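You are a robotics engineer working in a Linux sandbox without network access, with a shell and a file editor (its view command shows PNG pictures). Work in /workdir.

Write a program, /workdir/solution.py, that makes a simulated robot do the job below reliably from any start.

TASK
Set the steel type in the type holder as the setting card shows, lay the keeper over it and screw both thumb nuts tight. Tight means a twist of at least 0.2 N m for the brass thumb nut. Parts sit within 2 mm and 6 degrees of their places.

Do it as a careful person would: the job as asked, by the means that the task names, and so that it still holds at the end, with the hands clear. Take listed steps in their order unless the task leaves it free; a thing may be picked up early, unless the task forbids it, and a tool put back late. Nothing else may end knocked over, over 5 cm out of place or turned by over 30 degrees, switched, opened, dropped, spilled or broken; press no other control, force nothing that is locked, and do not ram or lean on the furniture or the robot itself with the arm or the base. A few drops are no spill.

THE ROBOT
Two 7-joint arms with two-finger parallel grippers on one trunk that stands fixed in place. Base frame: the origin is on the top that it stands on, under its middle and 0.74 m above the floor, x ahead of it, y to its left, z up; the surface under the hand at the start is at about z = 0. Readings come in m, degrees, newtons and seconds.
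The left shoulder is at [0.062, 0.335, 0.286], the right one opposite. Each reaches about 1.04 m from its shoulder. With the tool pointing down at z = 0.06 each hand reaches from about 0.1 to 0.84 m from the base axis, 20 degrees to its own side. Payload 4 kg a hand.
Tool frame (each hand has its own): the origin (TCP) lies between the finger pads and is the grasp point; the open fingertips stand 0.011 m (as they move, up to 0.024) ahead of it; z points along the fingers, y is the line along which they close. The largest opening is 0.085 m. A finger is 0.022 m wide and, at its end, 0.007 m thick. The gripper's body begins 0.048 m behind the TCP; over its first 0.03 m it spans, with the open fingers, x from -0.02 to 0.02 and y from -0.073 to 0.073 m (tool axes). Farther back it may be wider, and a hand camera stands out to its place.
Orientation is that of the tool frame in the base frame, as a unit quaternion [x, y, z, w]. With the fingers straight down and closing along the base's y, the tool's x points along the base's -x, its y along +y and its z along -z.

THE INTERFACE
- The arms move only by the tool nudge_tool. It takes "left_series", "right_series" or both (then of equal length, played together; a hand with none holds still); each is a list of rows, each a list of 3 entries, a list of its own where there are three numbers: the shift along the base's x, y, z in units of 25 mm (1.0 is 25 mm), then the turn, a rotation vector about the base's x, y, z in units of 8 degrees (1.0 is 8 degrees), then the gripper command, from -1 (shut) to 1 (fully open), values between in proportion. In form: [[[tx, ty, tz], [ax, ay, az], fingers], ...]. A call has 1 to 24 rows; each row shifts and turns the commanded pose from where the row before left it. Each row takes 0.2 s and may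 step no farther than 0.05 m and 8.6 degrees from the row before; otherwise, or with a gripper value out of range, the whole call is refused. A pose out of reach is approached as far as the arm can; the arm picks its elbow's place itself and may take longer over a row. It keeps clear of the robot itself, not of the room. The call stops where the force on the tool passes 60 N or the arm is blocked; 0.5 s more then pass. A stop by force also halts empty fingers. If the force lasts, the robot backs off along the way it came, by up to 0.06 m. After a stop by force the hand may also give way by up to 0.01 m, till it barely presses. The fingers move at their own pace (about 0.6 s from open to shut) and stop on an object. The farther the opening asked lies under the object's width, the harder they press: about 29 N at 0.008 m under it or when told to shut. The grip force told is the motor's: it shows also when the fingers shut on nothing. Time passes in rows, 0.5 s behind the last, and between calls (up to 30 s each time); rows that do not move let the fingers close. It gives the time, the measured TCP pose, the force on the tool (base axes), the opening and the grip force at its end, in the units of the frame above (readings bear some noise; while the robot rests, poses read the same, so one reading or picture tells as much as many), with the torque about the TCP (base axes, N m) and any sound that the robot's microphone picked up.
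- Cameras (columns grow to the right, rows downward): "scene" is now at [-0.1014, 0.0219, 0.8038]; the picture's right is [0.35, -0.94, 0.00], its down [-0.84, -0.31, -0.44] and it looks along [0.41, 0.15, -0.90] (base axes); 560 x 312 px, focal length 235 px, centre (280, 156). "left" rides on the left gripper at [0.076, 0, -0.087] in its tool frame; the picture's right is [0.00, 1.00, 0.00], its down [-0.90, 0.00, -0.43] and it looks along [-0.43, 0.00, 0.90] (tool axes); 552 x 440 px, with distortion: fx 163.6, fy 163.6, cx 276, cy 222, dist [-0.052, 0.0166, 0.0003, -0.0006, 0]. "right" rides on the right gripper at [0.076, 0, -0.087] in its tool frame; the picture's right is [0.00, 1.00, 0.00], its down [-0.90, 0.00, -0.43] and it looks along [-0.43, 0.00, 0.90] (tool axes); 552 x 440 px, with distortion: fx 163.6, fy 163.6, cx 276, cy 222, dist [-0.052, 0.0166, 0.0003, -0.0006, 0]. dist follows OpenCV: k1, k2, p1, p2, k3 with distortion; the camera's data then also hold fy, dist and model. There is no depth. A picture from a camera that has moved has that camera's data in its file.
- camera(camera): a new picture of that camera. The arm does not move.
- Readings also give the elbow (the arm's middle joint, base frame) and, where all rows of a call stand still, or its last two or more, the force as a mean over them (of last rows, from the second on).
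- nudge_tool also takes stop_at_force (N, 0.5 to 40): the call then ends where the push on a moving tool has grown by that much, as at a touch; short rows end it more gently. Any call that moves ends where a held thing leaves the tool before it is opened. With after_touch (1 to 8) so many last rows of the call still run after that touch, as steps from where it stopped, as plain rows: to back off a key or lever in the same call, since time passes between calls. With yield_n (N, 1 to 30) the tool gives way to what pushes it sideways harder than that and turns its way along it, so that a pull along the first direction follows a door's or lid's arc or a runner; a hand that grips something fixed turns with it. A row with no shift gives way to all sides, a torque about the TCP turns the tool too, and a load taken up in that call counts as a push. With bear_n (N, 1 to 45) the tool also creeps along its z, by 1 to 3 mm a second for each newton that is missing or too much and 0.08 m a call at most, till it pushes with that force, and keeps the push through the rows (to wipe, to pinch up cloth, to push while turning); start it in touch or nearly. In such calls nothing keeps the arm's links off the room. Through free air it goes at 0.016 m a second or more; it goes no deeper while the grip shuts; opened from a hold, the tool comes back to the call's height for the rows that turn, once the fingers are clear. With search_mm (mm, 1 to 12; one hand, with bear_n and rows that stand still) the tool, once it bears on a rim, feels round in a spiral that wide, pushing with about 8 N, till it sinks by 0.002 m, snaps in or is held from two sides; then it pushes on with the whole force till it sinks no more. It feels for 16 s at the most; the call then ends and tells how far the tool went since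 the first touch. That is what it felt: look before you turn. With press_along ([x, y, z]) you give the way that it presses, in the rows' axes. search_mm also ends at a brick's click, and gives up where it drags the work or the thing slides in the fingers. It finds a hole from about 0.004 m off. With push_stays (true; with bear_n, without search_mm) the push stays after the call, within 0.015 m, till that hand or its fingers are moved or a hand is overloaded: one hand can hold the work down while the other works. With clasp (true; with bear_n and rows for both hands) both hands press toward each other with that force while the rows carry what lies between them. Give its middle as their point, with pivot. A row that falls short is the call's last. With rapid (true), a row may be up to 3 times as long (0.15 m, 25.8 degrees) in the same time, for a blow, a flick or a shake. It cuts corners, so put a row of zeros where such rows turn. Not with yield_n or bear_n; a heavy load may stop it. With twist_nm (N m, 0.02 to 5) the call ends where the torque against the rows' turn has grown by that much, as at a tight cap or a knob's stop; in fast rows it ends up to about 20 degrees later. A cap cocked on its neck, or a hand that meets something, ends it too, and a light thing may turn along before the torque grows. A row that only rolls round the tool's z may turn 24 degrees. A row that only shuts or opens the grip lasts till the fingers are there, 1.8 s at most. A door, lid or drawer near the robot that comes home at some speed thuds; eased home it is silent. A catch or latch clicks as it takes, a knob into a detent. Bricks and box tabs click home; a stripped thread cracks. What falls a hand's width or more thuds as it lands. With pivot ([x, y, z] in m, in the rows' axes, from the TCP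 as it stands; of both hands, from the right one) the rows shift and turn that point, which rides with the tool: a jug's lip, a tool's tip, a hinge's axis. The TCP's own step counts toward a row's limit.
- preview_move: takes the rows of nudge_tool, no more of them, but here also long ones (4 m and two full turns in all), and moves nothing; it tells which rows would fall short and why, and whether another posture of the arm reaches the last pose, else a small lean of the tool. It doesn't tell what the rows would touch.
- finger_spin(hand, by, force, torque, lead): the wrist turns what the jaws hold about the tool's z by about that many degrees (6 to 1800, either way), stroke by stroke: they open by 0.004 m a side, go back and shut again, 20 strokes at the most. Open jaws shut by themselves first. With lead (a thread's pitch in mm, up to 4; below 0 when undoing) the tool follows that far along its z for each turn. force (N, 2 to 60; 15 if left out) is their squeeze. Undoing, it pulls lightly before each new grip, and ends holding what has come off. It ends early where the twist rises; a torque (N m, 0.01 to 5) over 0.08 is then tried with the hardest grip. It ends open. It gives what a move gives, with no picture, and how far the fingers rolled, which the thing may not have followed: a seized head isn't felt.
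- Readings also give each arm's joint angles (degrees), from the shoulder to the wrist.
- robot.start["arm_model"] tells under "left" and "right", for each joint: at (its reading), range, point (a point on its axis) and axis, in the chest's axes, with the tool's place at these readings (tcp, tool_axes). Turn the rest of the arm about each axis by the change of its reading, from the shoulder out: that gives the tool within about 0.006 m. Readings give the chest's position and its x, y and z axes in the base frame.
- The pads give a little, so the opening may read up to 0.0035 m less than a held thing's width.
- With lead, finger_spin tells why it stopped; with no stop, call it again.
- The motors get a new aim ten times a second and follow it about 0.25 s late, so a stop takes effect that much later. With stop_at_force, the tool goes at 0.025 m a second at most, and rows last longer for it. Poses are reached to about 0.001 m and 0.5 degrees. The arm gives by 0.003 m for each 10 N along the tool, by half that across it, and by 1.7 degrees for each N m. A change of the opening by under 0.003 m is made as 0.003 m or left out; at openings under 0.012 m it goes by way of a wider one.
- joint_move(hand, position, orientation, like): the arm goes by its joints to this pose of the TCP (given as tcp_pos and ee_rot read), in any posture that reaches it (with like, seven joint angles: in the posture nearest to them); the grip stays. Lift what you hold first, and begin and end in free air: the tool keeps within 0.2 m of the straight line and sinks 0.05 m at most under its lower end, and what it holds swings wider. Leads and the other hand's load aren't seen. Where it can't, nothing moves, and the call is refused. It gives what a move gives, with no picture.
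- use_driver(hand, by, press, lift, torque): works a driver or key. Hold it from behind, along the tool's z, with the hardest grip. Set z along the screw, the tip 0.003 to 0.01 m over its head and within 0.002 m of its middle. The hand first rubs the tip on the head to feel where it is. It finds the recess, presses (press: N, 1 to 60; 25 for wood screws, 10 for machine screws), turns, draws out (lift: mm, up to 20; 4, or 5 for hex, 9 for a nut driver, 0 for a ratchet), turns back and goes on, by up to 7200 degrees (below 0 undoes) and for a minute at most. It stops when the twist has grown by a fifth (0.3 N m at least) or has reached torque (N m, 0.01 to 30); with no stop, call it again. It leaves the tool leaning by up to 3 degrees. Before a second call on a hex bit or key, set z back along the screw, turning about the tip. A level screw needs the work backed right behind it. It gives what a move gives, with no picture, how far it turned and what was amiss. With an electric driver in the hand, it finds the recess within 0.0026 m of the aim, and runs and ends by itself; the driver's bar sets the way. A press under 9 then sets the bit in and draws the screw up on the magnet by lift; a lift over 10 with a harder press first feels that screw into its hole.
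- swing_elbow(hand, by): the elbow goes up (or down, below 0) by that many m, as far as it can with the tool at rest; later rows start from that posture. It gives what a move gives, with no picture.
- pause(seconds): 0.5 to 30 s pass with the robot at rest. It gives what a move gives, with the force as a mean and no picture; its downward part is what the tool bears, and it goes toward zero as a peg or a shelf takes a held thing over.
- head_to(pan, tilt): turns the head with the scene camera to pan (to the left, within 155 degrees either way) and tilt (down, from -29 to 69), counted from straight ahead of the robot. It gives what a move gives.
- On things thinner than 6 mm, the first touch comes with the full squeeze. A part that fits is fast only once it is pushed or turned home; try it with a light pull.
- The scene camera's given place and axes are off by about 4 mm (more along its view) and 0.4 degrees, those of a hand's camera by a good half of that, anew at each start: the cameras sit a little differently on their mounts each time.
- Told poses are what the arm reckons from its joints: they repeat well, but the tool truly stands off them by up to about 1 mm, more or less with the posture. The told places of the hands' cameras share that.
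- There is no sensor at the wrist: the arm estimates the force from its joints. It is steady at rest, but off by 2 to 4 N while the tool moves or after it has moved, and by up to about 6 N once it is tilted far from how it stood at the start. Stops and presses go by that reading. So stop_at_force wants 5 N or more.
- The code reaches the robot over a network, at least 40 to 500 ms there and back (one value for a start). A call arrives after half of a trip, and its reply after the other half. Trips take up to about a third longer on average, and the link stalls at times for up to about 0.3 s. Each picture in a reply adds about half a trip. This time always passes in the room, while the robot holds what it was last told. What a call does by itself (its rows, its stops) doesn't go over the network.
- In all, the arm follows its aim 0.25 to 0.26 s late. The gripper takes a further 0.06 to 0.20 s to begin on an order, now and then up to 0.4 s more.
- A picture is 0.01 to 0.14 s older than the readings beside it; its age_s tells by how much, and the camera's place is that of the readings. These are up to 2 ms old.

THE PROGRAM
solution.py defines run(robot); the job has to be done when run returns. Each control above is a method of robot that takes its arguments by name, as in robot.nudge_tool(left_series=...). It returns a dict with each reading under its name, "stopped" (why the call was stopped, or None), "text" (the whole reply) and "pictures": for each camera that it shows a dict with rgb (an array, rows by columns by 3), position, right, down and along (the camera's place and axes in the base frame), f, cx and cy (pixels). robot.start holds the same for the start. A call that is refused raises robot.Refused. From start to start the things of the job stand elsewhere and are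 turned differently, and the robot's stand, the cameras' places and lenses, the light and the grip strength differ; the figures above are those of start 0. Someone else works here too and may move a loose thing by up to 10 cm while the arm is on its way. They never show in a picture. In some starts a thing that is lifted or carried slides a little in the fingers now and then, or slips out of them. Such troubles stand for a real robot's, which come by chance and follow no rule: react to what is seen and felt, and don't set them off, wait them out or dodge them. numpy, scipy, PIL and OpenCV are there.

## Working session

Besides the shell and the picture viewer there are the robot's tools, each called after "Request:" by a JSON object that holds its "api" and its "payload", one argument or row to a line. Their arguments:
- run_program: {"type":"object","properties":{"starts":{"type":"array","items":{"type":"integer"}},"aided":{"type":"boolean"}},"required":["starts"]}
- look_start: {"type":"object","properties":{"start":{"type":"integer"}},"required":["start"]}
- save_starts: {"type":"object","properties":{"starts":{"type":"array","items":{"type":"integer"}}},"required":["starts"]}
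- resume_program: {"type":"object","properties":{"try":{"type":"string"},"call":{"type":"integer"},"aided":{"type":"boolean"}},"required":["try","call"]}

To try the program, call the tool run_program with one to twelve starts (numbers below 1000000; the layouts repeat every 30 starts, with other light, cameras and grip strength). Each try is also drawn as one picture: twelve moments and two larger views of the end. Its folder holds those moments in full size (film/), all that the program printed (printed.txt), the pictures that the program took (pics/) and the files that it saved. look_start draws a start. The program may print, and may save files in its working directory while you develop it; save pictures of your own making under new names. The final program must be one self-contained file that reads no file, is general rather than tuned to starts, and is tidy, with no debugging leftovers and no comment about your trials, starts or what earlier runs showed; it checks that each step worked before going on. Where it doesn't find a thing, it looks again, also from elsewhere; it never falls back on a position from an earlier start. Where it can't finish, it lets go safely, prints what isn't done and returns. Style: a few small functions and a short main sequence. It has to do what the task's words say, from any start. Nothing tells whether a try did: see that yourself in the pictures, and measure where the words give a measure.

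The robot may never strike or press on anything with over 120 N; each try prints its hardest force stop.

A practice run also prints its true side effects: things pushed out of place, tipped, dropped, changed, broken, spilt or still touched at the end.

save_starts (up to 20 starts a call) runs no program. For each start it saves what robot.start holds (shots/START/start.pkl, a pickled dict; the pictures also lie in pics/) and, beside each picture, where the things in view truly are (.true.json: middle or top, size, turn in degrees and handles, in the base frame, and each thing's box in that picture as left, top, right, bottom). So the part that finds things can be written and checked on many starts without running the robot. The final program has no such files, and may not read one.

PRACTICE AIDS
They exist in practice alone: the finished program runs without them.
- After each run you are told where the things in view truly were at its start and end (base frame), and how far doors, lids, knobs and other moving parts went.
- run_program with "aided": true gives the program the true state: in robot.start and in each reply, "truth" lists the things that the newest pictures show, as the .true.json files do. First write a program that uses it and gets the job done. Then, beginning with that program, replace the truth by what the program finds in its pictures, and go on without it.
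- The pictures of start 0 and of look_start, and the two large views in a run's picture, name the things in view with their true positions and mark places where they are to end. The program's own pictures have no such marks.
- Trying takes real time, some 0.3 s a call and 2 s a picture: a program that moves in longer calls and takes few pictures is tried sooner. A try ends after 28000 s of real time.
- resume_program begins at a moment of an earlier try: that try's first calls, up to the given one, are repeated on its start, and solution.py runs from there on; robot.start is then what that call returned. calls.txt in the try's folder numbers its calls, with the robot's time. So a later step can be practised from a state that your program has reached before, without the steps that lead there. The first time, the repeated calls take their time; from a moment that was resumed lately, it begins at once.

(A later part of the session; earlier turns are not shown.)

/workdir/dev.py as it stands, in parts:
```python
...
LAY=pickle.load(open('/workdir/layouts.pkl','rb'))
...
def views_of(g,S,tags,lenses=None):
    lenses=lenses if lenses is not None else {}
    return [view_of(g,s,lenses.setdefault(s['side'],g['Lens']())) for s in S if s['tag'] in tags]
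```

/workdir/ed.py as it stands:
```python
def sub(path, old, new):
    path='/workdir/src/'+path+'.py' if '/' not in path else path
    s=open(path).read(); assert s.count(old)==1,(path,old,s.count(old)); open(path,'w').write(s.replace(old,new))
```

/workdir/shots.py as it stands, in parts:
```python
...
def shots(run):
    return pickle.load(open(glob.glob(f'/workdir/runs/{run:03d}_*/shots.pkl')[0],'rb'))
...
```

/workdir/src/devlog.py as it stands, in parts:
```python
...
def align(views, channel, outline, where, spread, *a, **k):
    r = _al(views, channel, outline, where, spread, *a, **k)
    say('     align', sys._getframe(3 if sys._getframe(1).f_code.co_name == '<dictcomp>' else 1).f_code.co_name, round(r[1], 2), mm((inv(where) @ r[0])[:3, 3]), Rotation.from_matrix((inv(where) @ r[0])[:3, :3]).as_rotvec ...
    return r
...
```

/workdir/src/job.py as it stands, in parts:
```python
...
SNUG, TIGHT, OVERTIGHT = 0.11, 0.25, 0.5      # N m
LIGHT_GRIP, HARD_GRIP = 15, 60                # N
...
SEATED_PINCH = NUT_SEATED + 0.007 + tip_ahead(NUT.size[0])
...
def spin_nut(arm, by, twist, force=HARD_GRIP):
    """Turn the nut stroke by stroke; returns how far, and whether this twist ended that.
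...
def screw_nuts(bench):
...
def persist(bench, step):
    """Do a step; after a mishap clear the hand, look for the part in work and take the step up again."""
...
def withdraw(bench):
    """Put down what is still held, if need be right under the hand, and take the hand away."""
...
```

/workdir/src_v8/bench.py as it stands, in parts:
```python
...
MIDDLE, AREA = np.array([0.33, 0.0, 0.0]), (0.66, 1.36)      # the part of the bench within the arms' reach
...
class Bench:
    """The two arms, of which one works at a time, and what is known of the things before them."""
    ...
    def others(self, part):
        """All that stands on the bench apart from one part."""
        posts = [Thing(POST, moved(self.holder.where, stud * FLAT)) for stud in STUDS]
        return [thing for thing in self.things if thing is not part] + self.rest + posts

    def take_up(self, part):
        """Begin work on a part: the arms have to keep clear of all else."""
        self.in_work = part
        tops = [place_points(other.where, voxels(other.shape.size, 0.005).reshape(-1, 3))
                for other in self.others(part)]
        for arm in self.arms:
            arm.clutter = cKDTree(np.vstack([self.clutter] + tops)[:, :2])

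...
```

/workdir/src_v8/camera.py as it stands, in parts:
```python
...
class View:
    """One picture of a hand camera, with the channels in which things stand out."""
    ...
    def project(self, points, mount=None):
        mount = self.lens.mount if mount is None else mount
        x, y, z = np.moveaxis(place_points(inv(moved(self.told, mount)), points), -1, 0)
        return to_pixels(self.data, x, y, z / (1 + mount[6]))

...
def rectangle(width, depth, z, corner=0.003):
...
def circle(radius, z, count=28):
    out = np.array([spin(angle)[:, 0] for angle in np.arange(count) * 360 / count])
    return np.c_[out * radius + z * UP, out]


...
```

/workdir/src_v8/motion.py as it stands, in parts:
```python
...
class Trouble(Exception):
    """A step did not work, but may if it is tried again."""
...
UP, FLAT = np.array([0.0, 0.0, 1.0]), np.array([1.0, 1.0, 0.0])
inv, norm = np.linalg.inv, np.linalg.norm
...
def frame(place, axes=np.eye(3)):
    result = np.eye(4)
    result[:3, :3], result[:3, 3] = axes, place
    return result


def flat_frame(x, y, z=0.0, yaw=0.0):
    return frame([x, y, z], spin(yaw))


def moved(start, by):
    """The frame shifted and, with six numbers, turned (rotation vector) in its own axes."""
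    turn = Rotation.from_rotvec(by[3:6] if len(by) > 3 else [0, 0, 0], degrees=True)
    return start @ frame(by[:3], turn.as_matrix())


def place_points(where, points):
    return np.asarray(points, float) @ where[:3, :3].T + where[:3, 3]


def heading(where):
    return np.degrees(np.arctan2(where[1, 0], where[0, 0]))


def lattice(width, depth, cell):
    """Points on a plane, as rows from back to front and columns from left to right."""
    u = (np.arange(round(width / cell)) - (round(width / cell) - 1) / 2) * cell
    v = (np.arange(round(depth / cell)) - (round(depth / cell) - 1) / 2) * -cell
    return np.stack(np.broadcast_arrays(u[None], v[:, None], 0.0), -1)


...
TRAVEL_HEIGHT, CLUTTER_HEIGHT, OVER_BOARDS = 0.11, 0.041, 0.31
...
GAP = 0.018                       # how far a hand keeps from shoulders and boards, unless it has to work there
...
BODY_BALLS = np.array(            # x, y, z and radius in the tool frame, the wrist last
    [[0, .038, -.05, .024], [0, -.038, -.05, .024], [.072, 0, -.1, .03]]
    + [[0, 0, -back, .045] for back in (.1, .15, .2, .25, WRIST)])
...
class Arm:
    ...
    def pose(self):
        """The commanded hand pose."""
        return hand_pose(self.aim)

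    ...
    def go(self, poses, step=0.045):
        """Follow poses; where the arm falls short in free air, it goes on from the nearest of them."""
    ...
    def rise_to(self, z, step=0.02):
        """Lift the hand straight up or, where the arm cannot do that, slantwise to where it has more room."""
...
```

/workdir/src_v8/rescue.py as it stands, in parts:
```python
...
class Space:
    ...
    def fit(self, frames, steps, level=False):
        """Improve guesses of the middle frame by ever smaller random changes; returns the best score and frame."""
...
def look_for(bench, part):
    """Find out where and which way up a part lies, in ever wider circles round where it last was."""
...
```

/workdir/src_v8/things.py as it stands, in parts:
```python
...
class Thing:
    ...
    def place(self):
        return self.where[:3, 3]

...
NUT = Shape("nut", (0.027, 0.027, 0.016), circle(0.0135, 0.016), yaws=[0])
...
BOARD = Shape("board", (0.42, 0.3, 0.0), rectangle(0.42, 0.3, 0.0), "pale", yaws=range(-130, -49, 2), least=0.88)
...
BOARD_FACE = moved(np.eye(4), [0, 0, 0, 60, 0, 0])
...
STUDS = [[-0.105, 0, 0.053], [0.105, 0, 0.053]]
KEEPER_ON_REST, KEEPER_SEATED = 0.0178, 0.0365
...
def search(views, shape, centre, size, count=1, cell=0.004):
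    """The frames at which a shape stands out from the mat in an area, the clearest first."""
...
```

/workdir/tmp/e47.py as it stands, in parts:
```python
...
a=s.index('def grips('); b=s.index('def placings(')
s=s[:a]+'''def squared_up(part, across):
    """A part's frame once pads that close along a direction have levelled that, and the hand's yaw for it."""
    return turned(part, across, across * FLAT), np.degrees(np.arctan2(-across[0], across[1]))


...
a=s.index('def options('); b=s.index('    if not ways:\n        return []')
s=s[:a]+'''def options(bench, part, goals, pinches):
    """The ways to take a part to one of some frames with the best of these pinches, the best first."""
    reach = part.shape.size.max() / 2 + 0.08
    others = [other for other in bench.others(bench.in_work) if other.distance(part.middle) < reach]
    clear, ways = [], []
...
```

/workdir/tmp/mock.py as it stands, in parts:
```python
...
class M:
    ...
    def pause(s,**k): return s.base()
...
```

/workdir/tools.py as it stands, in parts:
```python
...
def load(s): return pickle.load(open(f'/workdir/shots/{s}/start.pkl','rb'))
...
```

View /workdir/tmp/v313.png

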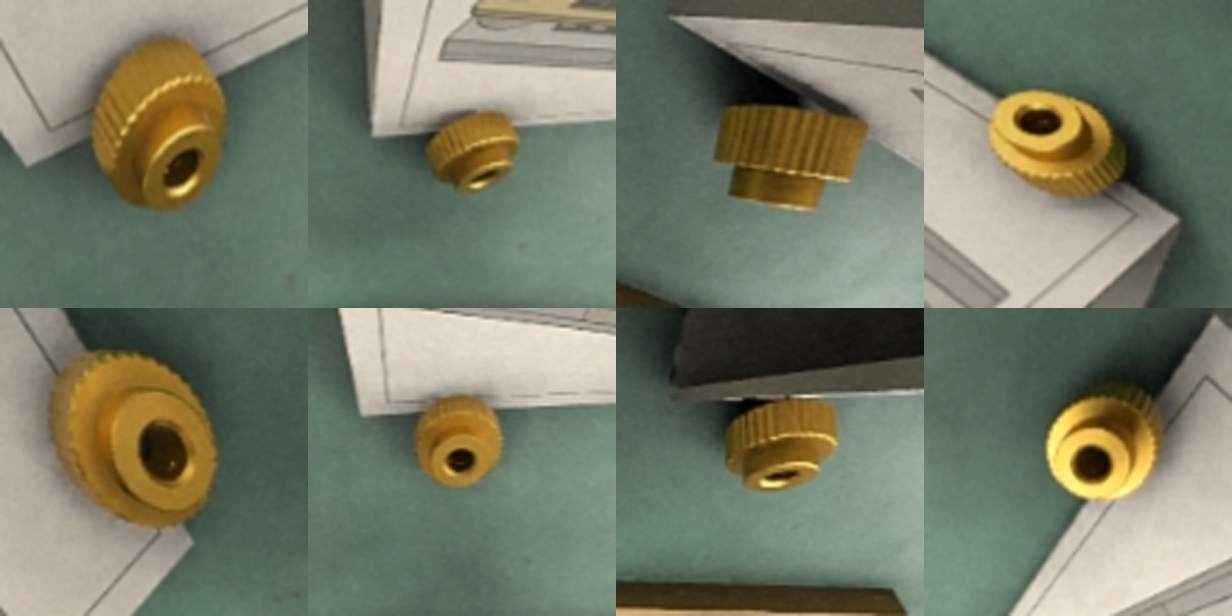

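```bash
cd /workdir && cat dev.py; sed -n '/^class Lens/,/^def align/p' src/camera.py | head -120; ls tmp/*.py | tr '\n' ' '
```

```text
import sys, pickle, numpy as np
sys.path.insert(0,'/workdir')
from shots import *
from scipy.spatial.transform import Rotation
np.set_printoptions(precision=2,suppress=True,linewidth=220,legacy='1.25')
def use(*names):
    g={}
    exec(compile(''.join(open(f'/workdir/src/{n}.py').read() for n in names),'src','exec'),g)
    return g
LAY=pickle.load(open('/workdir/layouts.pkl','rb'))
def view_of(g,s,lens):
    v=g['View'](s['pic'],lens,g['frame'](s['tcp'],Rotation.from_quat(s['rot']).as_matrix()),s['width']); v.s=s; return v
def views_of(g,S,tags,lenses=None):
    lenses=lenses if lenses is not None else {}
    return [view_of(g,s,lenses.setdefault(s['side'],g['Lens']())) for s in S if s['tag'] in tags]
class Lens:
    """What has been learnt about one hand camera."""

    def __init__(self):
        self.mount = np.zeros(7)      # error of its told place, axes and focal length
        self.calibrated = False
        self.mat = None               # the colour in which it shows the mat


class View:
    """One picture of a hand camera, with the channels in which things stand out."""

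    def __init__(self, picture, lens, tool, opening):
        self.data, self.lens, self.tool, self.opening = picture, lens, tool, opening
        self.told = frame(picture["position"], np.array([picture[k] for k in ("right", "down", "along")]).T)
        rgb = picture["rgb"].astype(np.float32)
        if lens.mat is None:
            pixels = rgb[:220].reshape(-1, 3) + 4
            greenness = pixels[:, 1] / pixels[:, 0]
            green = pixels[greenness > np.percentile(greenness, 60)]
            lens.mat = np.median(green / green[:, 1:2], axis=0)
        red, green, blue = np.moveaxis(rgb / lens.mat, -1, 0)
        self.light, self.dark, self.warm, self.yellow = rgb.mean(-1), -rgb.mean(-1), red - green, green - blue
        red, green, blue = (np.log(cv2.GaussianBlur(colour, (0, 0), 0.7) + 6) for colour in (red, green, blue))
        self.mat = 1 - ramp(np.hypot(red - green, blue - green), 0.1, 0.17)
        self.golden = ramp(green - blue, 0.07, 0.17) * ramp(red - green, 0.1, 0.2)
        self.unlike_steel, self.blue = green + 0.4 * self.mat, 2 * (blue - green)
        self.brass = self.golden * ramp(green - blue - 0.8 * (red - green), 0.0, 0.12)
        self.pale = (1 - self.mat) * (1 - self.golden) * ramp(self.light / np.median(self.light[:220]), 0.6, 0.9)
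        shade = self.light / np.median(self.light[:220][self.mat[:220] >= np.median(self.mat[:220])])
        steel = np.maximum(0.7 * ramp(shade, 0.6, 0.4), (1 - self.golden) * (1 - self.mat) * ramp(shade, 1.1, 0.85))
        self.steel = cv2.morphologyEx(steel, cv2.MORPH_CLOSE, np.ones((5, 5)))

    @property
    def origin(self):
        return moved(self.told, self.lens.mount)[:3, 3]

    def project(self, points, mount=None):
        mount = self.lens.mount if mount is None else mount
        x, y, z = np.moveaxis(place_points(inv(moved(self.told, mount)), points), -1, 0)
        return to_pixels(self.data, x, y, z / (1 + mount[6]))

    def shows(self, pixels):
        return in_picture(self.data, pixels, self.opening)

    def sample(self, channel, pixels):
        return cv2.remap(getattr(self, channel), pixels.astype(np.float32), None, cv2.INTER_CUBIC,
                         borderMode=cv2.BORDER_REPLICATE)

    def rectify(self, channel, plane, width, depth, cell):
        """The picture as it lies on the xy plane of a frame, and where that plane is seen."""
        pixels = self.project(place_points(plane, lattice(width, depth, cell)))
        return self.sample(channel, pixels), self.shows(pixels)


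def to_pixels(camera, x, y, z):
    z = np.maximum(z, 0.3 * np.hypot(x, y) + 1e-6)
    x, y = x / z, y / z
    k1, k2, p1, p2, k3 = camera["dist"]
    r = x * x + y * y
    scale = 1 + r * (k1 + r * (k2 + r * k3))
    return np.stack([camera["cx"] + camera["f"] * (x * scale + 2 * p1 * x * y + p2 * (r + 2 * x * x)),
                     camera["cy"] + camera["fy"] * (y * scale + p1 * (r + 2 * y * y) + 2 * p2 * x * y)], -1)


def in_picture(camera, pixels, opening):
    """Whether pixels lie in the picture and are not hidden by the gripper."""
    height, width = camera["rgb"].shape[:2]
    column, row = pixels[..., 0], pixels[..., 1]
    across, ahead = abs(column - camera["cx"]) / camera["f"], (row - camera["cy"]) / camera["f"]
    gap = opening / 0.246
    free = (ahead < 0.075 + 0.55 * np.maximum(across - gap - 0.09, 0)) | ((across < gap - 0.04) & (ahead < 0.55))
    return free & (column > 4) & (column < width - 5) & (row > 4) & (row < height - 5)


def match(view, pattern, plane, cell, reach, weights=None):
    """Slide a pattern over the xy plane of a frame; returns the best likeness and the frame there."""
    extra = round(reach / cell)
    rows, columns = np.array(pattern.shape) + 2 * extra
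    picture = view.rectify("light", plane, columns * cell, rows * cell, cell)[0]
    scores = cv2.matchTemplate(picture, pattern.astype(np.float32), cv2.TM_CCOEFF_NORMED, mask=weights)
    scores[~(abs(scores) < 1.01)] = 0
    row, column = np.unravel_index(scores.argmax(), scores.shape)
    return float(scores.max()), moved(plane, [(column - extra) * cell, (extra - row) * cell, 0])


# An outline is an array of rows: a point on an edge, and the direction out of the thing there.

def rectangle(width, depth, z, corner=0.003):
    rows = []
    for size, half, way in ((width, depth / 2, [0, 1, 0]), (depth, width / 2, [1, 0, 0])):
        steps = np.linspace(-size / 2 + corner, size / 2 - corner, int(90 * np.sqrt(size)))
        for out in (np.array(way), -np.array(way)):
            rows += [np.r_[out * half + np.cross(UP, out) * s + z * UP, out] for s in steps]
    return np.array(rows)


def circle(radius, z, count=28):
    out = np.array([spin(angle)[:, 0] for angle in np.arange(count) * 360 / count])
    return np.c_[out * radius + z * UP, out]


def find_edges(view, channel, outline, where, reach):
    """Which of the outline's points show, with their edges' pixels, normals and strengths."""
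    points, out = place_points(where, outline[:, :3]), outline[:, 3:] @ where[:3, :3].T
    pixels = view.project(points)
    side_shows = np.sum(unit(view.origin - points) * out, axis=1) * outline[:, 2] > 0.0008
    keep = view.shows(pixels) & ~side_shows
    if not keep.any():
        return keep, np.zeros((0, 2)), np.zeros((0, 2)), np.zeros(0)
    points, out, pixels = points[keep], out[keep], pixels[keep]
    run = unit(view.project(points + 0.001 * np.cross(where[:3, 2], out)) - pixels)
    normal = run[:, ::-1] * [1, -1]
    normal *= np.sign(np.sum(normal * (view.project(points + 0.001 * out) - pixels), axis=1))[:, None]
    steps = np.arange(-reach - 3, reach + 3.1, 0.25)
    line = pixels[:, None] + steps[:, None] * normal[:, None]
    profile = sum(view.sample(channel, line + side * run[:, None]) for side in (-1, 0, 1)) / 3
    fall = -gaussian_filter1d(profile, 3.5, axis=1, order=1)[:, 11:-11]
    best = fall[:, 1:-1].argmax(1) + 1
    before, peak, after = (fall[np.arange(len(fall)), best + k] for k in (-1, 0, 1))
tmp/b1.py tmp/b2.py tmp/c.py tmp/c1.py tmp/c2.py tmp/c3.py tmp/c4.py tmp/camera_v1.py tmp/cs.py tmp/d2.py tmp/d3.py tmp/d4.py tmp/d5.py tmp/d6.py tmp/d7.py tmp/d8.py tmp/dr.py tmp/e1.py tmp/e2.py tmp/e3.py tmp/e4.py tmp/e40.py tmp/e41.py tmp/e42.py tmp/e43.py tmp/e44.py tmp/e45.py tmp/e46.py tmp/e47.py tmp/e5.py tmp/e50.py tmp/e51.py tmp/e52.py tmp/e53.py tmp/e6.py tmp/e7.py tmp/e8.py tmp/e9.py tmp/ev.py tmp/evp.py tmp/fill.py tmp/final_a.py tmp/g1.py tmp/g2.py tmp/g3a.py tmp/h1.py tmp/k1.py tmp/k2.py tmp/k3.py tmp/k4.py tmp/k5.py tmp/k6.py tmp/lines.py tmp/m1.py tmp/mock.py tmp/motion_v1.py tmp/n1.py tmp/n2.py tmp/n3.py tmp/p1.py tmp/p2.py tmp/probe_head.py tmp/r1.py tmp/sol_015.py tmp/st.py tmp/st2.py tmp/st3.py tmp/st4.py tmp/t10.py tmp/t11.py tmp/t12.py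 tmp/t13.py tmp/t14.py tmp/t20.py tmp/t21.py tmp/t22.py tmp/t23.py tmp/t24.py tmp/t25.py tmp/t26.py tmp/t27.py tmp/t28.py tmp/t30.py tmp/t31.py tmp/t32.py tmp/t40.py tmp/t41.py tmp/t42.py tmp/t43.py tmp/t44.py tmp/v1.py tmp/v2.py tmp/v3.py tmp/v313.py tmp/v4.py tmp/w1.py 
```

```bash
cd /workdir && cat > tmp/b3.py <<'EOF'
from off import *
import glob, sys
from multiprocessing import Pool
def one(f):
    S = pickle.load(open(f, 'rb')); n = int(f.split('start')[1].split('/')[0]) % 30
    first = []
    for s in S:
        if not s['tag'].startswith('survey'): break
        first.append(s)
    V = views_of(g, first, {s['tag'] for s in first})
    B = search(V, BOARD, MIDDLE, (0.75, 1.8), 2)
    true = [flat_frame(c[1], c[2], 0, c[3]) @ frame([0, -.0965, 0]) for c in LAY[n]['cards']]
    out = []
    for t in true:
        e = min((inv(t) @ b for b in B), key=lambda e: norm(e[:3, 3])) if B else None
        out.append(None if e is None else (round(e[0, 3] * 1e3), round(e[1, 3] * 1e3), round(heading(e))))
    return f.split('/')[-2], len(first), len(B), [c[0][:7] for c in LAY[n]['cards']], out
fs = sum([sorted(glob.glob(f'/workdir/runs/{p}/shots.pkl')) for p in sys.argv[1:]], [])
with Pool(4) as P:
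    for r in P.imap(one, fs): print(*r)
EOF
nproc; ./py tmp/b3.py '067_*' '064_*' '058_*' '053_*' '052_*' '051_*' 2>&1 | cut -c1-140
```

```text
2
067_start183 2 2 ['setting', 'type ho'] [(-2, 2, -1), (11, -1, 0)]
067_start312 2 2 ['type ho', 'setting'] [(7, 0, 0), (-8, 1, 1)]
067_start313 2 2 ['setting', 'type ho'] [(-1, 1, 0), (52, -1, 3)]
067_start328 2 2 ['type ho', 'setting'] [(-7, -3, 0), (0, -2, 2)]
067_start333 2 2 ['setting', 'type ho'] [(3, -5, 1), (7, -5, 0)]
067_start341 2 2 ['type ho', 'setting'] [(2, -3, 0), (-8, -3, 0)]
064_start138 2 2 ['type ho', 'setting'] [(17, 2, 1), (-5, 2, 0)]
064_start183 2 2 ['setting', 'type ho'] [(-2, 2, -1), (11, -1, 0)]
064_start312 2 2 ['type ho', 'setting'] [(7, 0, 0), (-8, 1, 1)]
064_start313 2 2 ['setting', 'type ho'] [(-1, 1, 0), (56, -2, 3)]
064_start328 2 2 ['type ho', 'setting'] [(-7, -3, 0), (0, -2, 2)]
064_start333 2 2 ['setting', 'type ho'] [(3, -5, 1), (11, -5, 0)]
064_start341 2 2 ['type ho', 'setting'] [(2, -3, 0), (-4, -3, 0)]
064_start345 2 2 ['setting', 'type ho'] [(-28, 0, -2), (-1, -4, -2)]
058_start183 2 2 ['setting', 'type ho'] [(-2, 2, -1), (11, -1, 0)]
058_start312 2 2 ['type ho', 'setting'] [(7, 0, 0), (-8, 1, 1)]
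058_start313 2 2 ['setting', 'type ho'] [(-1, 1, 0), (52, -1, 3)]
058_start324 2 2 ['setting', 'type ho'] [(-1, -3, 0), (2, -1, -1)]
058_start328 2 2 ['type ho', 'setting'] [(5, -1, 0), (0, -2, 2)]
058_start333 2 2 ['setting', 'type ho'] [(3, -5, 1), (11, -5, 0)]
058_start339 2 2 ['type ho', 'setting'] [(-1, 0, -1), (-26, 0, 0)]
058_start341 2 2 ['type ho', 'setting'] [(2, -3, 0), (-4, -3, 0)]
058_start345 2 2 ['setting', 'type ho'] [(-24, -4, 0), (-1, -4, -2)]
058_start350 2 2 ['setting'] [(-7, -2, -1)]
058_start351 2 2 ['type ho', 'setting'] [(4, -3, 1), (-6, -2, 0)]
058_start355 2 2 ['setting'] [(-4, -1, 0)]
053_start312 2 2 ['type ho', 'setting'] [(7, 0, 0), (-8, 1, 1)]
053_start313 2 2 ['setting', 'type ho'] [(-1, 1, 0), (52, -1, 3)]
053_start315 2 2 ['setting', 'type ho'] [(-20, -4, 0), (3, -4, 0)]
053_start321 2 2 ['type ho', 'setting'] [(0, -3, -1), (-6, -2, 0)]
053_start322 2 2 ['setting', 'type ho'] [(-1, 0, 0), (10, 0, -1)]
053_start323 2 2 ['type ho', 'setting'] [(-6, -1, 0), (-5, 1, 0)]
053_start324 2 2 ['setting', 'type ho'] [(-1, -3, 0), (2, -1, -1)]
053_start325 2 2 ['setting'] [(-4, -1, 0)]
053_start327 2 2 ['type ho', 'setting'] [(12, -6, 1), (6, -4, 1)]
053_start328 2 2 ['type ho', 'setting'] [(-7, -3, 0), (0, -2, 2)]
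053_start329 2 2 ['type ho', 'setting'] [(2, -2, -1), (-6, -1, 1)]
053_start356 2 2 ['setting', 'type ho'] [(-6, -1, 1), (5, -2, -1)]
```

```bash
cd /workdir && cat > tmp/b4.py <<'EOF'
from off import *
ims = []
for f in ('067_start313', '064_start345', '058_start339'):
    S = pickle.load(open(f'/workdir/runs/{f}/shots.pkl', 'rb'))[:2]; n = int(f.split('start')[1]) % 30
    V = views_of(g, S, {s['tag'] for s in S}); B = search(V, BOARD, MIDDLE, (0.75, 1.8), 2); row = []
    true = [flat_frame(c[1], c[2], 0, c[3]) @ frame([0, -.0965, 0]) for c in LAY[n]['cards']]
    for v in V:
        im = np.ascontiguousarray(v.data['rgb'][..., ::-1])
        for L, col in ((B, (0, 0, 255)), (true, (255, 0, 0))):
            for b in L:
                for p in v.project(place_points(b @ BOARD_FACE, rectangle(.42, .3, 0)[::2, :3] + [0, .15, 0])): cv2.circle(im, tuple(np.clip(p, -999, 999).round().astype(int).tolist()), 1, col, -1)
        row.append(im[:300])
    ims.append(np.hstack(row))
cv2.imwrite('/workdir/tmp/b4.png', np.vstack(ims))
EOF
./py tmp/b4.py; sed -n '/^def find_edges/,$p' src/camera.py | tail -48
```

```text
    run = unit(view.project(points + 0.001 * np.cross(where[:3, 2], out)) - pixels)
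    normal = run[:, ::-1] * [1, -1]
    normal *= np.sign(np.sum(normal * (view.project(points + 0.001 * out) - pixels), axis=1))[:, None]
    steps = np.arange(-reach - 3, reach + 3.1, 0.25)
    line = pixels[:, None] + steps[:, None] * normal[:, None]
    profile = sum(view.sample(channel, line + side * run[:, None]) for side in (-1, 0, 1)) / 3
    fall = -gaussian_filter1d(profile, 3.5, axis=1, order=1)[:, 11:-11]
    best = fall[:, 1:-1].argmax(1) + 1
    before, peak, after = (fall[np.arange(len(fall)), best + k] for k in (-1, 0, 1))
    crest = (peak > before) & (peak >= after) & (peak > 0.35)
    offset = steps[best + 11] + 0.125 * (after - before) / np.maximum(2 * peak - before - after, 1e-6)
    strength = np.where(crest, np.minimum(peak / (0.6 * np.percentile(peak, 70) + 1e-6), 1), 0) ** 2
    return keep, pixels + np.clip(offset, -reach, reach)[:, None] * normal, normal, strength


def align(views, channel, outline, where, spread, reach=5.0, held=False, calibrate=False):
    """Move a frame till its outline lies on the pictures' edges; returns it and the share that fits.

    spread tells how far the frame may be off in its own six freedoms. A held frame is given in
    the tool frame. With calibrate, the camera's mounting error is found as well.
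    """
    spread = np.r_[spread, MOUNT_SPREAD if calibrate else []]
    free = np.flatnonzero(spread)
    change = np.r_[np.zeros(6), views[0].lens.mount if calibrate else []]
    starts = [view.tool @ where if held else where for view in views]

    def misses(trial):
        mount = trial[6:] if calibrate else None
        return np.concatenate([
            np.sum((view.project(place_points(moved(start, trial), outline[keep, :3]), mount) - pixels) * normal, 1)
            for view, start, (keep, pixels, normal, _) in zip(views, starts, found)])

    for width in (reach, reach / 2, 2.0, 1.5):
        found = [find_edges(view, channel, outline, moved(start, change), width) for view, start in zip(views, starts)]
        strength = np.concatenate([edges[3] for edges in found])
        if np.count_nonzero(strength) < 6:
            return where, 0.0
        miss = misses(change)
        slopes = np.array([misses(change + 0.01 * spread * np.eye(len(spread))[i]) - miss for i in free]).T * 100
        step = np.zeros(len(free))
        for scale in (width, width / 2, width / 4, width / 4):
            weight = strength / (1 + ((miss + slopes @ step) / scale) ** 2) ** 2
            step = -np.linalg.solve(slopes.T * weight @ slopes + np.eye(len(free)),
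                                    slopes.T @ (weight * miss) + change[free] / spread[free])
        change[free] += step * spread[free]
        if calibrate:
            views[0].lens.mount = change[6:].copy()
    return moved(where, change), float(np.mean((abs(misses(change)) < 0.8) & (strength > 0.1)))
```

View /workdir/tmp/b4.png

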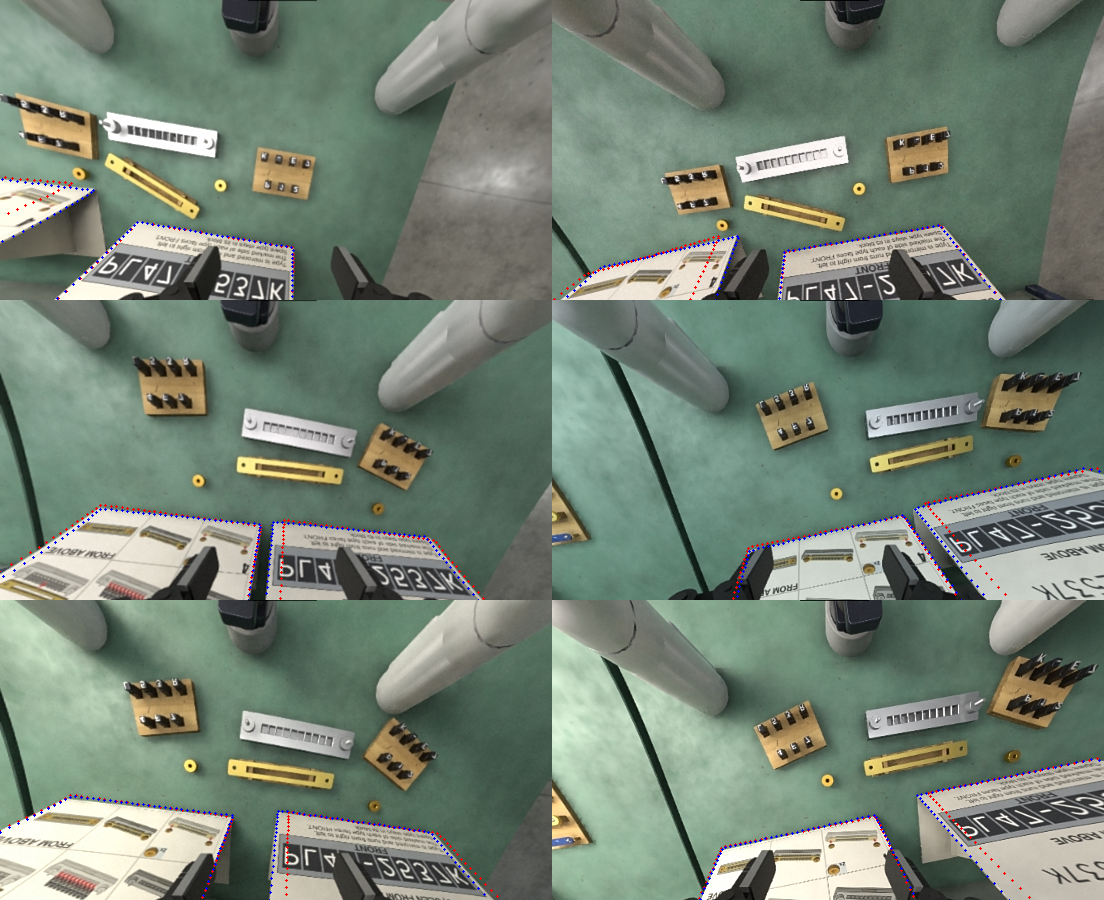

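```bash
cd /workdir && cat > tmp/e4.py <<'EOF'
from ed import sub
sub('bench', '''def take_stock(bench, views):''', '''def board_face(views, board):
    """Points on a board's face, whose ends are found by its side edges."""
    starts = [moved(board.where @ BOARD_FACE, [along, BOARD.size[1] / 2, 0]) for along in np.linspace(-0.08, 0.08, 17)]
    fits = [align(views, "light", BOARD.outline, start, [0.01, 0.003, 0.005, 0, 1, 2]) for start in starts]
    face = max(fits, key=lambda fit: fit[1])[0]
    return place_points(face, lattice(BOARD.size[0] + 0.04, BOARD.size[1], 0.01).reshape(-1, 3))


def take_stock(bench, views):''')
sub('bench', '''    face = lattice(BOARD.size[0] + 0.04, BOARD.size[1], 0.01).reshape(-1, 3) + [0, BOARD.size[1] / 2, 0]
    for arm in bench.arms:
        arm.boards = cKDTree(np.vstack([place_points(board.where @ BOARD_FACE, face) for board in boards]))
''', '''    faces = cKDTree(np.vstack([board_face(views, board) for board in boards]))
    for arm in bench.arms:
        arm.boards = faces
''')
EOF
./py tmp/e4.py; cat > tmp/b5.py <<'EOF'
from off import *
import glob, sys
from multiprocessing import Pool
def one(f):
    S = pickle.load(open(f, 'rb')); n = int(f.split('start')[1].split('/')[0]) % 30
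    first = []
    for s in S:
        if not s['tag'].startswith('survey'): break
        first.append(s)
    if not first: return f, []
    V = views_of(g, first, {s['tag'] for s in first})
    B = search(V, BOARD, MIDDLE, (0.75, 1.8), 2); t0 = time.time()
    F = [board_face(V, Thing(BOARD, b)) for b in B]
    true = [flat_frame(c[1], c[2], 0, c[3]) @ frame([0, -.0965, 0]) @ BOARD_FACE @ frame([0, .15, 0]) for c in LAY[n]['cards']]
    out = []
    for t in true:
        P = min((place_points(inv(t), p) for p in F), key=lambda p: norm(p.mean(0)))
        out.append((round(P[:, 0].mean() * 1e3), round(P[:, 1].mean() * 1e3), round(abs(P[:, 2]).max() * 1e3)))
    return f.split('/')[-2], out, len(B), round(time.time() - t0, 1)
fs = {}
for f in sorted(glob.glob('/workdir/runs/0[2-6]*/shots.pkl')): fs[f.split('start')[1]] = f
with Pool(2) as P:
    R = list(P.imap(one, list(fs.values())))
E = np.array([e for r in R for e in r[1]]); print(len(R), 'std', E.std(0), 'max', abs(E).max(0))
for r in R:
    if r[1] and (abs(np.array(r[1])).max() > 9 or r[2] < 2): print(*r)
EOF
./py tmp/b5.py 2>&1 | cut -c1-140
```

```text
91 std [2.82 2.27 2.59] max [13  8 14]
029_start18 [(3, 5, 6), (3, 6, 10)] 2 0.4
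029_start22 [(9, -1, 2), (5, 1, 12)] 2 0.4
029_start28 [(-2, 0, 6), (1, 3, 11)] 2 0.4
034_start0 [(-2, 5, 11), (0, 5, 9)] 2 0.4
034_start7 [(4, 6, 10), (5, 7, 6)] 2 0.4
033_start21 [(1, 4, 9), (-4, 0, 10)] 2 0.4
038_start102 [(-2, 5, 11), (4, 1, 7)] 2 0.5
039_start113 [(0, 4, 6), (13, 0, 12)] 2 0.5
039_start114 [(6, -2, 4), (1, 4, 11)] 2 0.5
039_start116 [(4, 3, 10), (-3, 6, 7)] 2 0.5
039_start118 [(-2, 6, 3), (3, 3, 10)] 2 0.4
044_start136 [(-4, 2, 7), (-2, -2, 11)] 2 0.4
044_start137 [(3, 0, 10), (2, 2, 8)] 2 0.4
067_start333 [(3, 4, 14), (3, 0, 3)] 2 0.5
```

```bash
cd /workdir && cat > tmp/e5.py <<'EOF'
from ed import sub
sub('bench', '''    """Points on a board's face, whose ends are found by its side edges."""''', '''    """A board's face, whose ends are found by its side edges."""''')
sub('bench', '''    face = max(fits, key=lambda fit: fit[1])[0]
    return place_points(face, lattice(BOARD.size[0] + 0.04, BOARD.size[1], 0.01).reshape(-1, 3))
''', '''    return Thing(BOARD, max(fits, key=lambda fit: fit[1])[0])
''')
sub('bench', '''    faces = cKDTree(np.vstack([board_face(views, board) for board in boards]))
    for arm in bench.arms:
        arm.boards = faces
''', '''    bench.faces = [board_face(views, board) for board in boards]
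    points = lattice(BOARD.size[0] + 0.04, BOARD.size[1], 0.01).reshape(-1, 3)
    for arm in bench.arms:
        arm.boards = cKDTree(np.vstack([place_points(face.where, points) for face in bench.faces]))
''')
sub('bench', "self.blocks, self.rest, self.nuts, self.line, self.spare = [], [], [], [], []", "self.faces, self.blocks, self.rest, self.nuts, self.line, self.spare = [], [], [], [], [], []")
sub('handling', '''    others = [other for other in bench.others(bench.in_work)
''', '''    others = [other for other in bench.others(bench.in_work) + bench.faces
''')
sub('motion', '''        boards = self.boards.query(balls, distance_upper_bound=0.15)[0]
''', '''        boards = self.boards.query(balls, distance_upper_bound=0.15)[0]
        boards[:, :-len(BODY_BALLS)] += 2 * (GAP - gap)      # at work, the fingers may go right up to a board
''')
sub('job', '''    arm.aim, arm.opening = arm.tool, arm.width if arm.width > NUT.size[0] + 0.005 else 0.0
''', '''    arm.aim, arm.opening = arm.tool, arm.width if arm.width > NUT.size[0] + 0.005 else 0.0
    if arm.width < NUT.size[0] / 2:
        raise Trouble("a thumb nut is no longer between the fingers")
''')
sub('job', "if stopped and (to_go > 0.004 or arm.width < NUT.size[0] / 2):", "if stopped and to_go > 0.004:")
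sub('job', "def spin_nut(arm, by, twist, force=HARD_GRIP):", "def spin_nut(arm, by, twist, force=LIGHT_GRIP):")
sub('job', "else SNUG, LIGHT_GRIP)", "else SNUG)")
sub('job', "spin_nut(arm, -1800, OVERTIGHT)", "spin_nut(arm, -1800, OVERTIGHT, HARD_GRIP)")
sub('job', '''    for _ in range(4):
        spin_nut(arm, 720, OVERTIGHT)''', '''    for _ in range(8):
        spin_nut(arm, 360, OVERTIGHT, HARD_GRIP)
        arm.go(np.r_[arm.pose[:2], SEATED_PINCH, arm.pose[3], 0.0])''')
sub('devlog', "by == 720 and", "by == 360 and")
EOF
./py tmp/e5.py; cat > src/res313.py <<'EOF'

class Patched:
    def __init__(self, robot, pictures): self._r = robot; self.start = dict(robot.start, pictures=pictures)
    def __getattr__(self, name): return getattr(self._r, name)
def _run(robot):
    S = pickle.load(open('/workdir/runs/067_start313/shots.pkl', 'rb'))
    start = robot.pause(seconds=1.0)
    robot = Patched(robot, {s['side']: s['pic'] for s in S[:2]}); robot.start.update({k: v for k, v in start.items() if k != 'pictures'})
    bench = Bench(robot); arms = {a.side: a for a in bench.arms}
    take_stock(bench, [View(s['pic'], arms[s['side']].lens, frame(s['tcp'], Rotation.from_quat(s['rot']).as_matrix()), s['width']) for s in S[:2]])
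    for s in S[:80]: arms[s['side']].lens.mount, arms[s['side']].lens.calibrated = s['mount'], True
    bench.holder.where = flat_frame(0.245, -0.17, 0, -90); bench.keeper.where = moved(bench.holder.where, KEEPER_SEATED * UP)
    bench.busy = arms['right']; bench.busy.opening = 0.02; bench.busy.rise_to(TRAVEL_HEIGHT)
    nut = min(bench.nuts, key=lambda n: n.place[1]); other = max(bench.nuts, key=lambda n: n.place[1])
    bench.to_screw = [(nut, STUDS[1]), (other, STUDS[0])]; bench.take_up(nut); look_for(bench, nut)
    def step(b):
        b.in_work = b.in_work or nut
        screw_nuts(b)
    try: persist(bench, step)
    except DeadEnd as e: print('DeadEnd', e)
    withdraw(bench)
EOF
./build.sh devlog.py res313.py; sed -n 606,613p runs/067_start313/calls.txt
```

```text
1911 solution.py
606 748.1 s nudge_tool
607 749.0 s nudge_tool
608 750.2 s nudge_tool
609 751.8 s nudge_tool
610 753.4 s pause
611 754.8 s nudge_tool
612 755.6 s nudge_tool
613 755.7 s preview_move
```

Request:
{"api": "resume_program", "payload": {
  "try": "067_start313",
  "call": 610,
  "aided": true
}}

```text
start 313: the program ran to its end; ended at 3441 s after 758 calls; force stops 0; side effects: none; picture: runs/068_start313/film.png
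truly, at the start (base frame, m): figure seven type middle [0.252, 0.161, 0.025], turned -89.0 degrees; dash type middle [0.253, 0.097, 0.025], turned -89.0 degrees; letter k type middle [0.253, 0.065, 0.025], turned -89.0 degrees; figure two type middle [0.312, 0.146, 0.025], turned -89.0 degrees; letter p type middle [0.313, 0.082, 0.025], turned -89.0 degrees; figure three type middle [0.241, -0.39, 0.025], turned -92.0 degrees; figure five type middle [0.24, -0.422, 0.025], turned -92.0 degrees; letter l type middle [0.239, -0.454, 0.025], turned -92.0 degrees; figure seven type middle [0.302, -0.377, 0.025], turned -92.0 degrees; figure four type middle [0.299, -0.441, 0.025], turned -92.0 degrees; type keeper middle [0.364, -0.19, 0.02], turned -113.0 degrees; brass thumb nut middle [0.334, -0.031, 0.008], turned -107.0 degrees; brass thumb nut middle [0.363, -0.377, 0.008], turned -98.0 degrees; setting card middle [0.56, -0.035, 0.133], turned -90.0 degrees; type holder leaflet middle [0.508, -0.555, 0.133], turned -86.0 degrees; keeper rest middle [0.364, -0.19, 0.009], turned -113.0 degrees
truly, at the end (base frame, m): dash type middle [0.244, -0.178, 0.027], turned -90.0 degrees; letter k type middle [0.244, -0.098, 0.027], turned -90.0 degrees; figure two type middle [0.244, -0.162, 0.027], turned -90.0 degrees; figure three type middle [0.244, -0.13, 0.027], turned -91.0 degrees; figure five type middle [0.244, -0.146, 0.027], turned -90.0 degrees; figure seven type middle [0.244, -0.114, 0.027], turned -90.0 degrees; type keeper middle [0.244, -0.169, 0.039], turned -91.0 degrees; brass thumb nut middle [0.244, -0.064, 0.049], turned 8.0 degrees; brass thumb nut middle [0.243, -0.276, 0.049], turned -48.0 degrees; type holder leaflet middle [0.509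, -0.555, 0.133], turned -86.0 degrees
The fingers slip on a thumb nut below 0.25 N m, so its twist could not be measured.
The fingers slip on a thumb nut below 0.25 N m, so its twist could not be measured.
```

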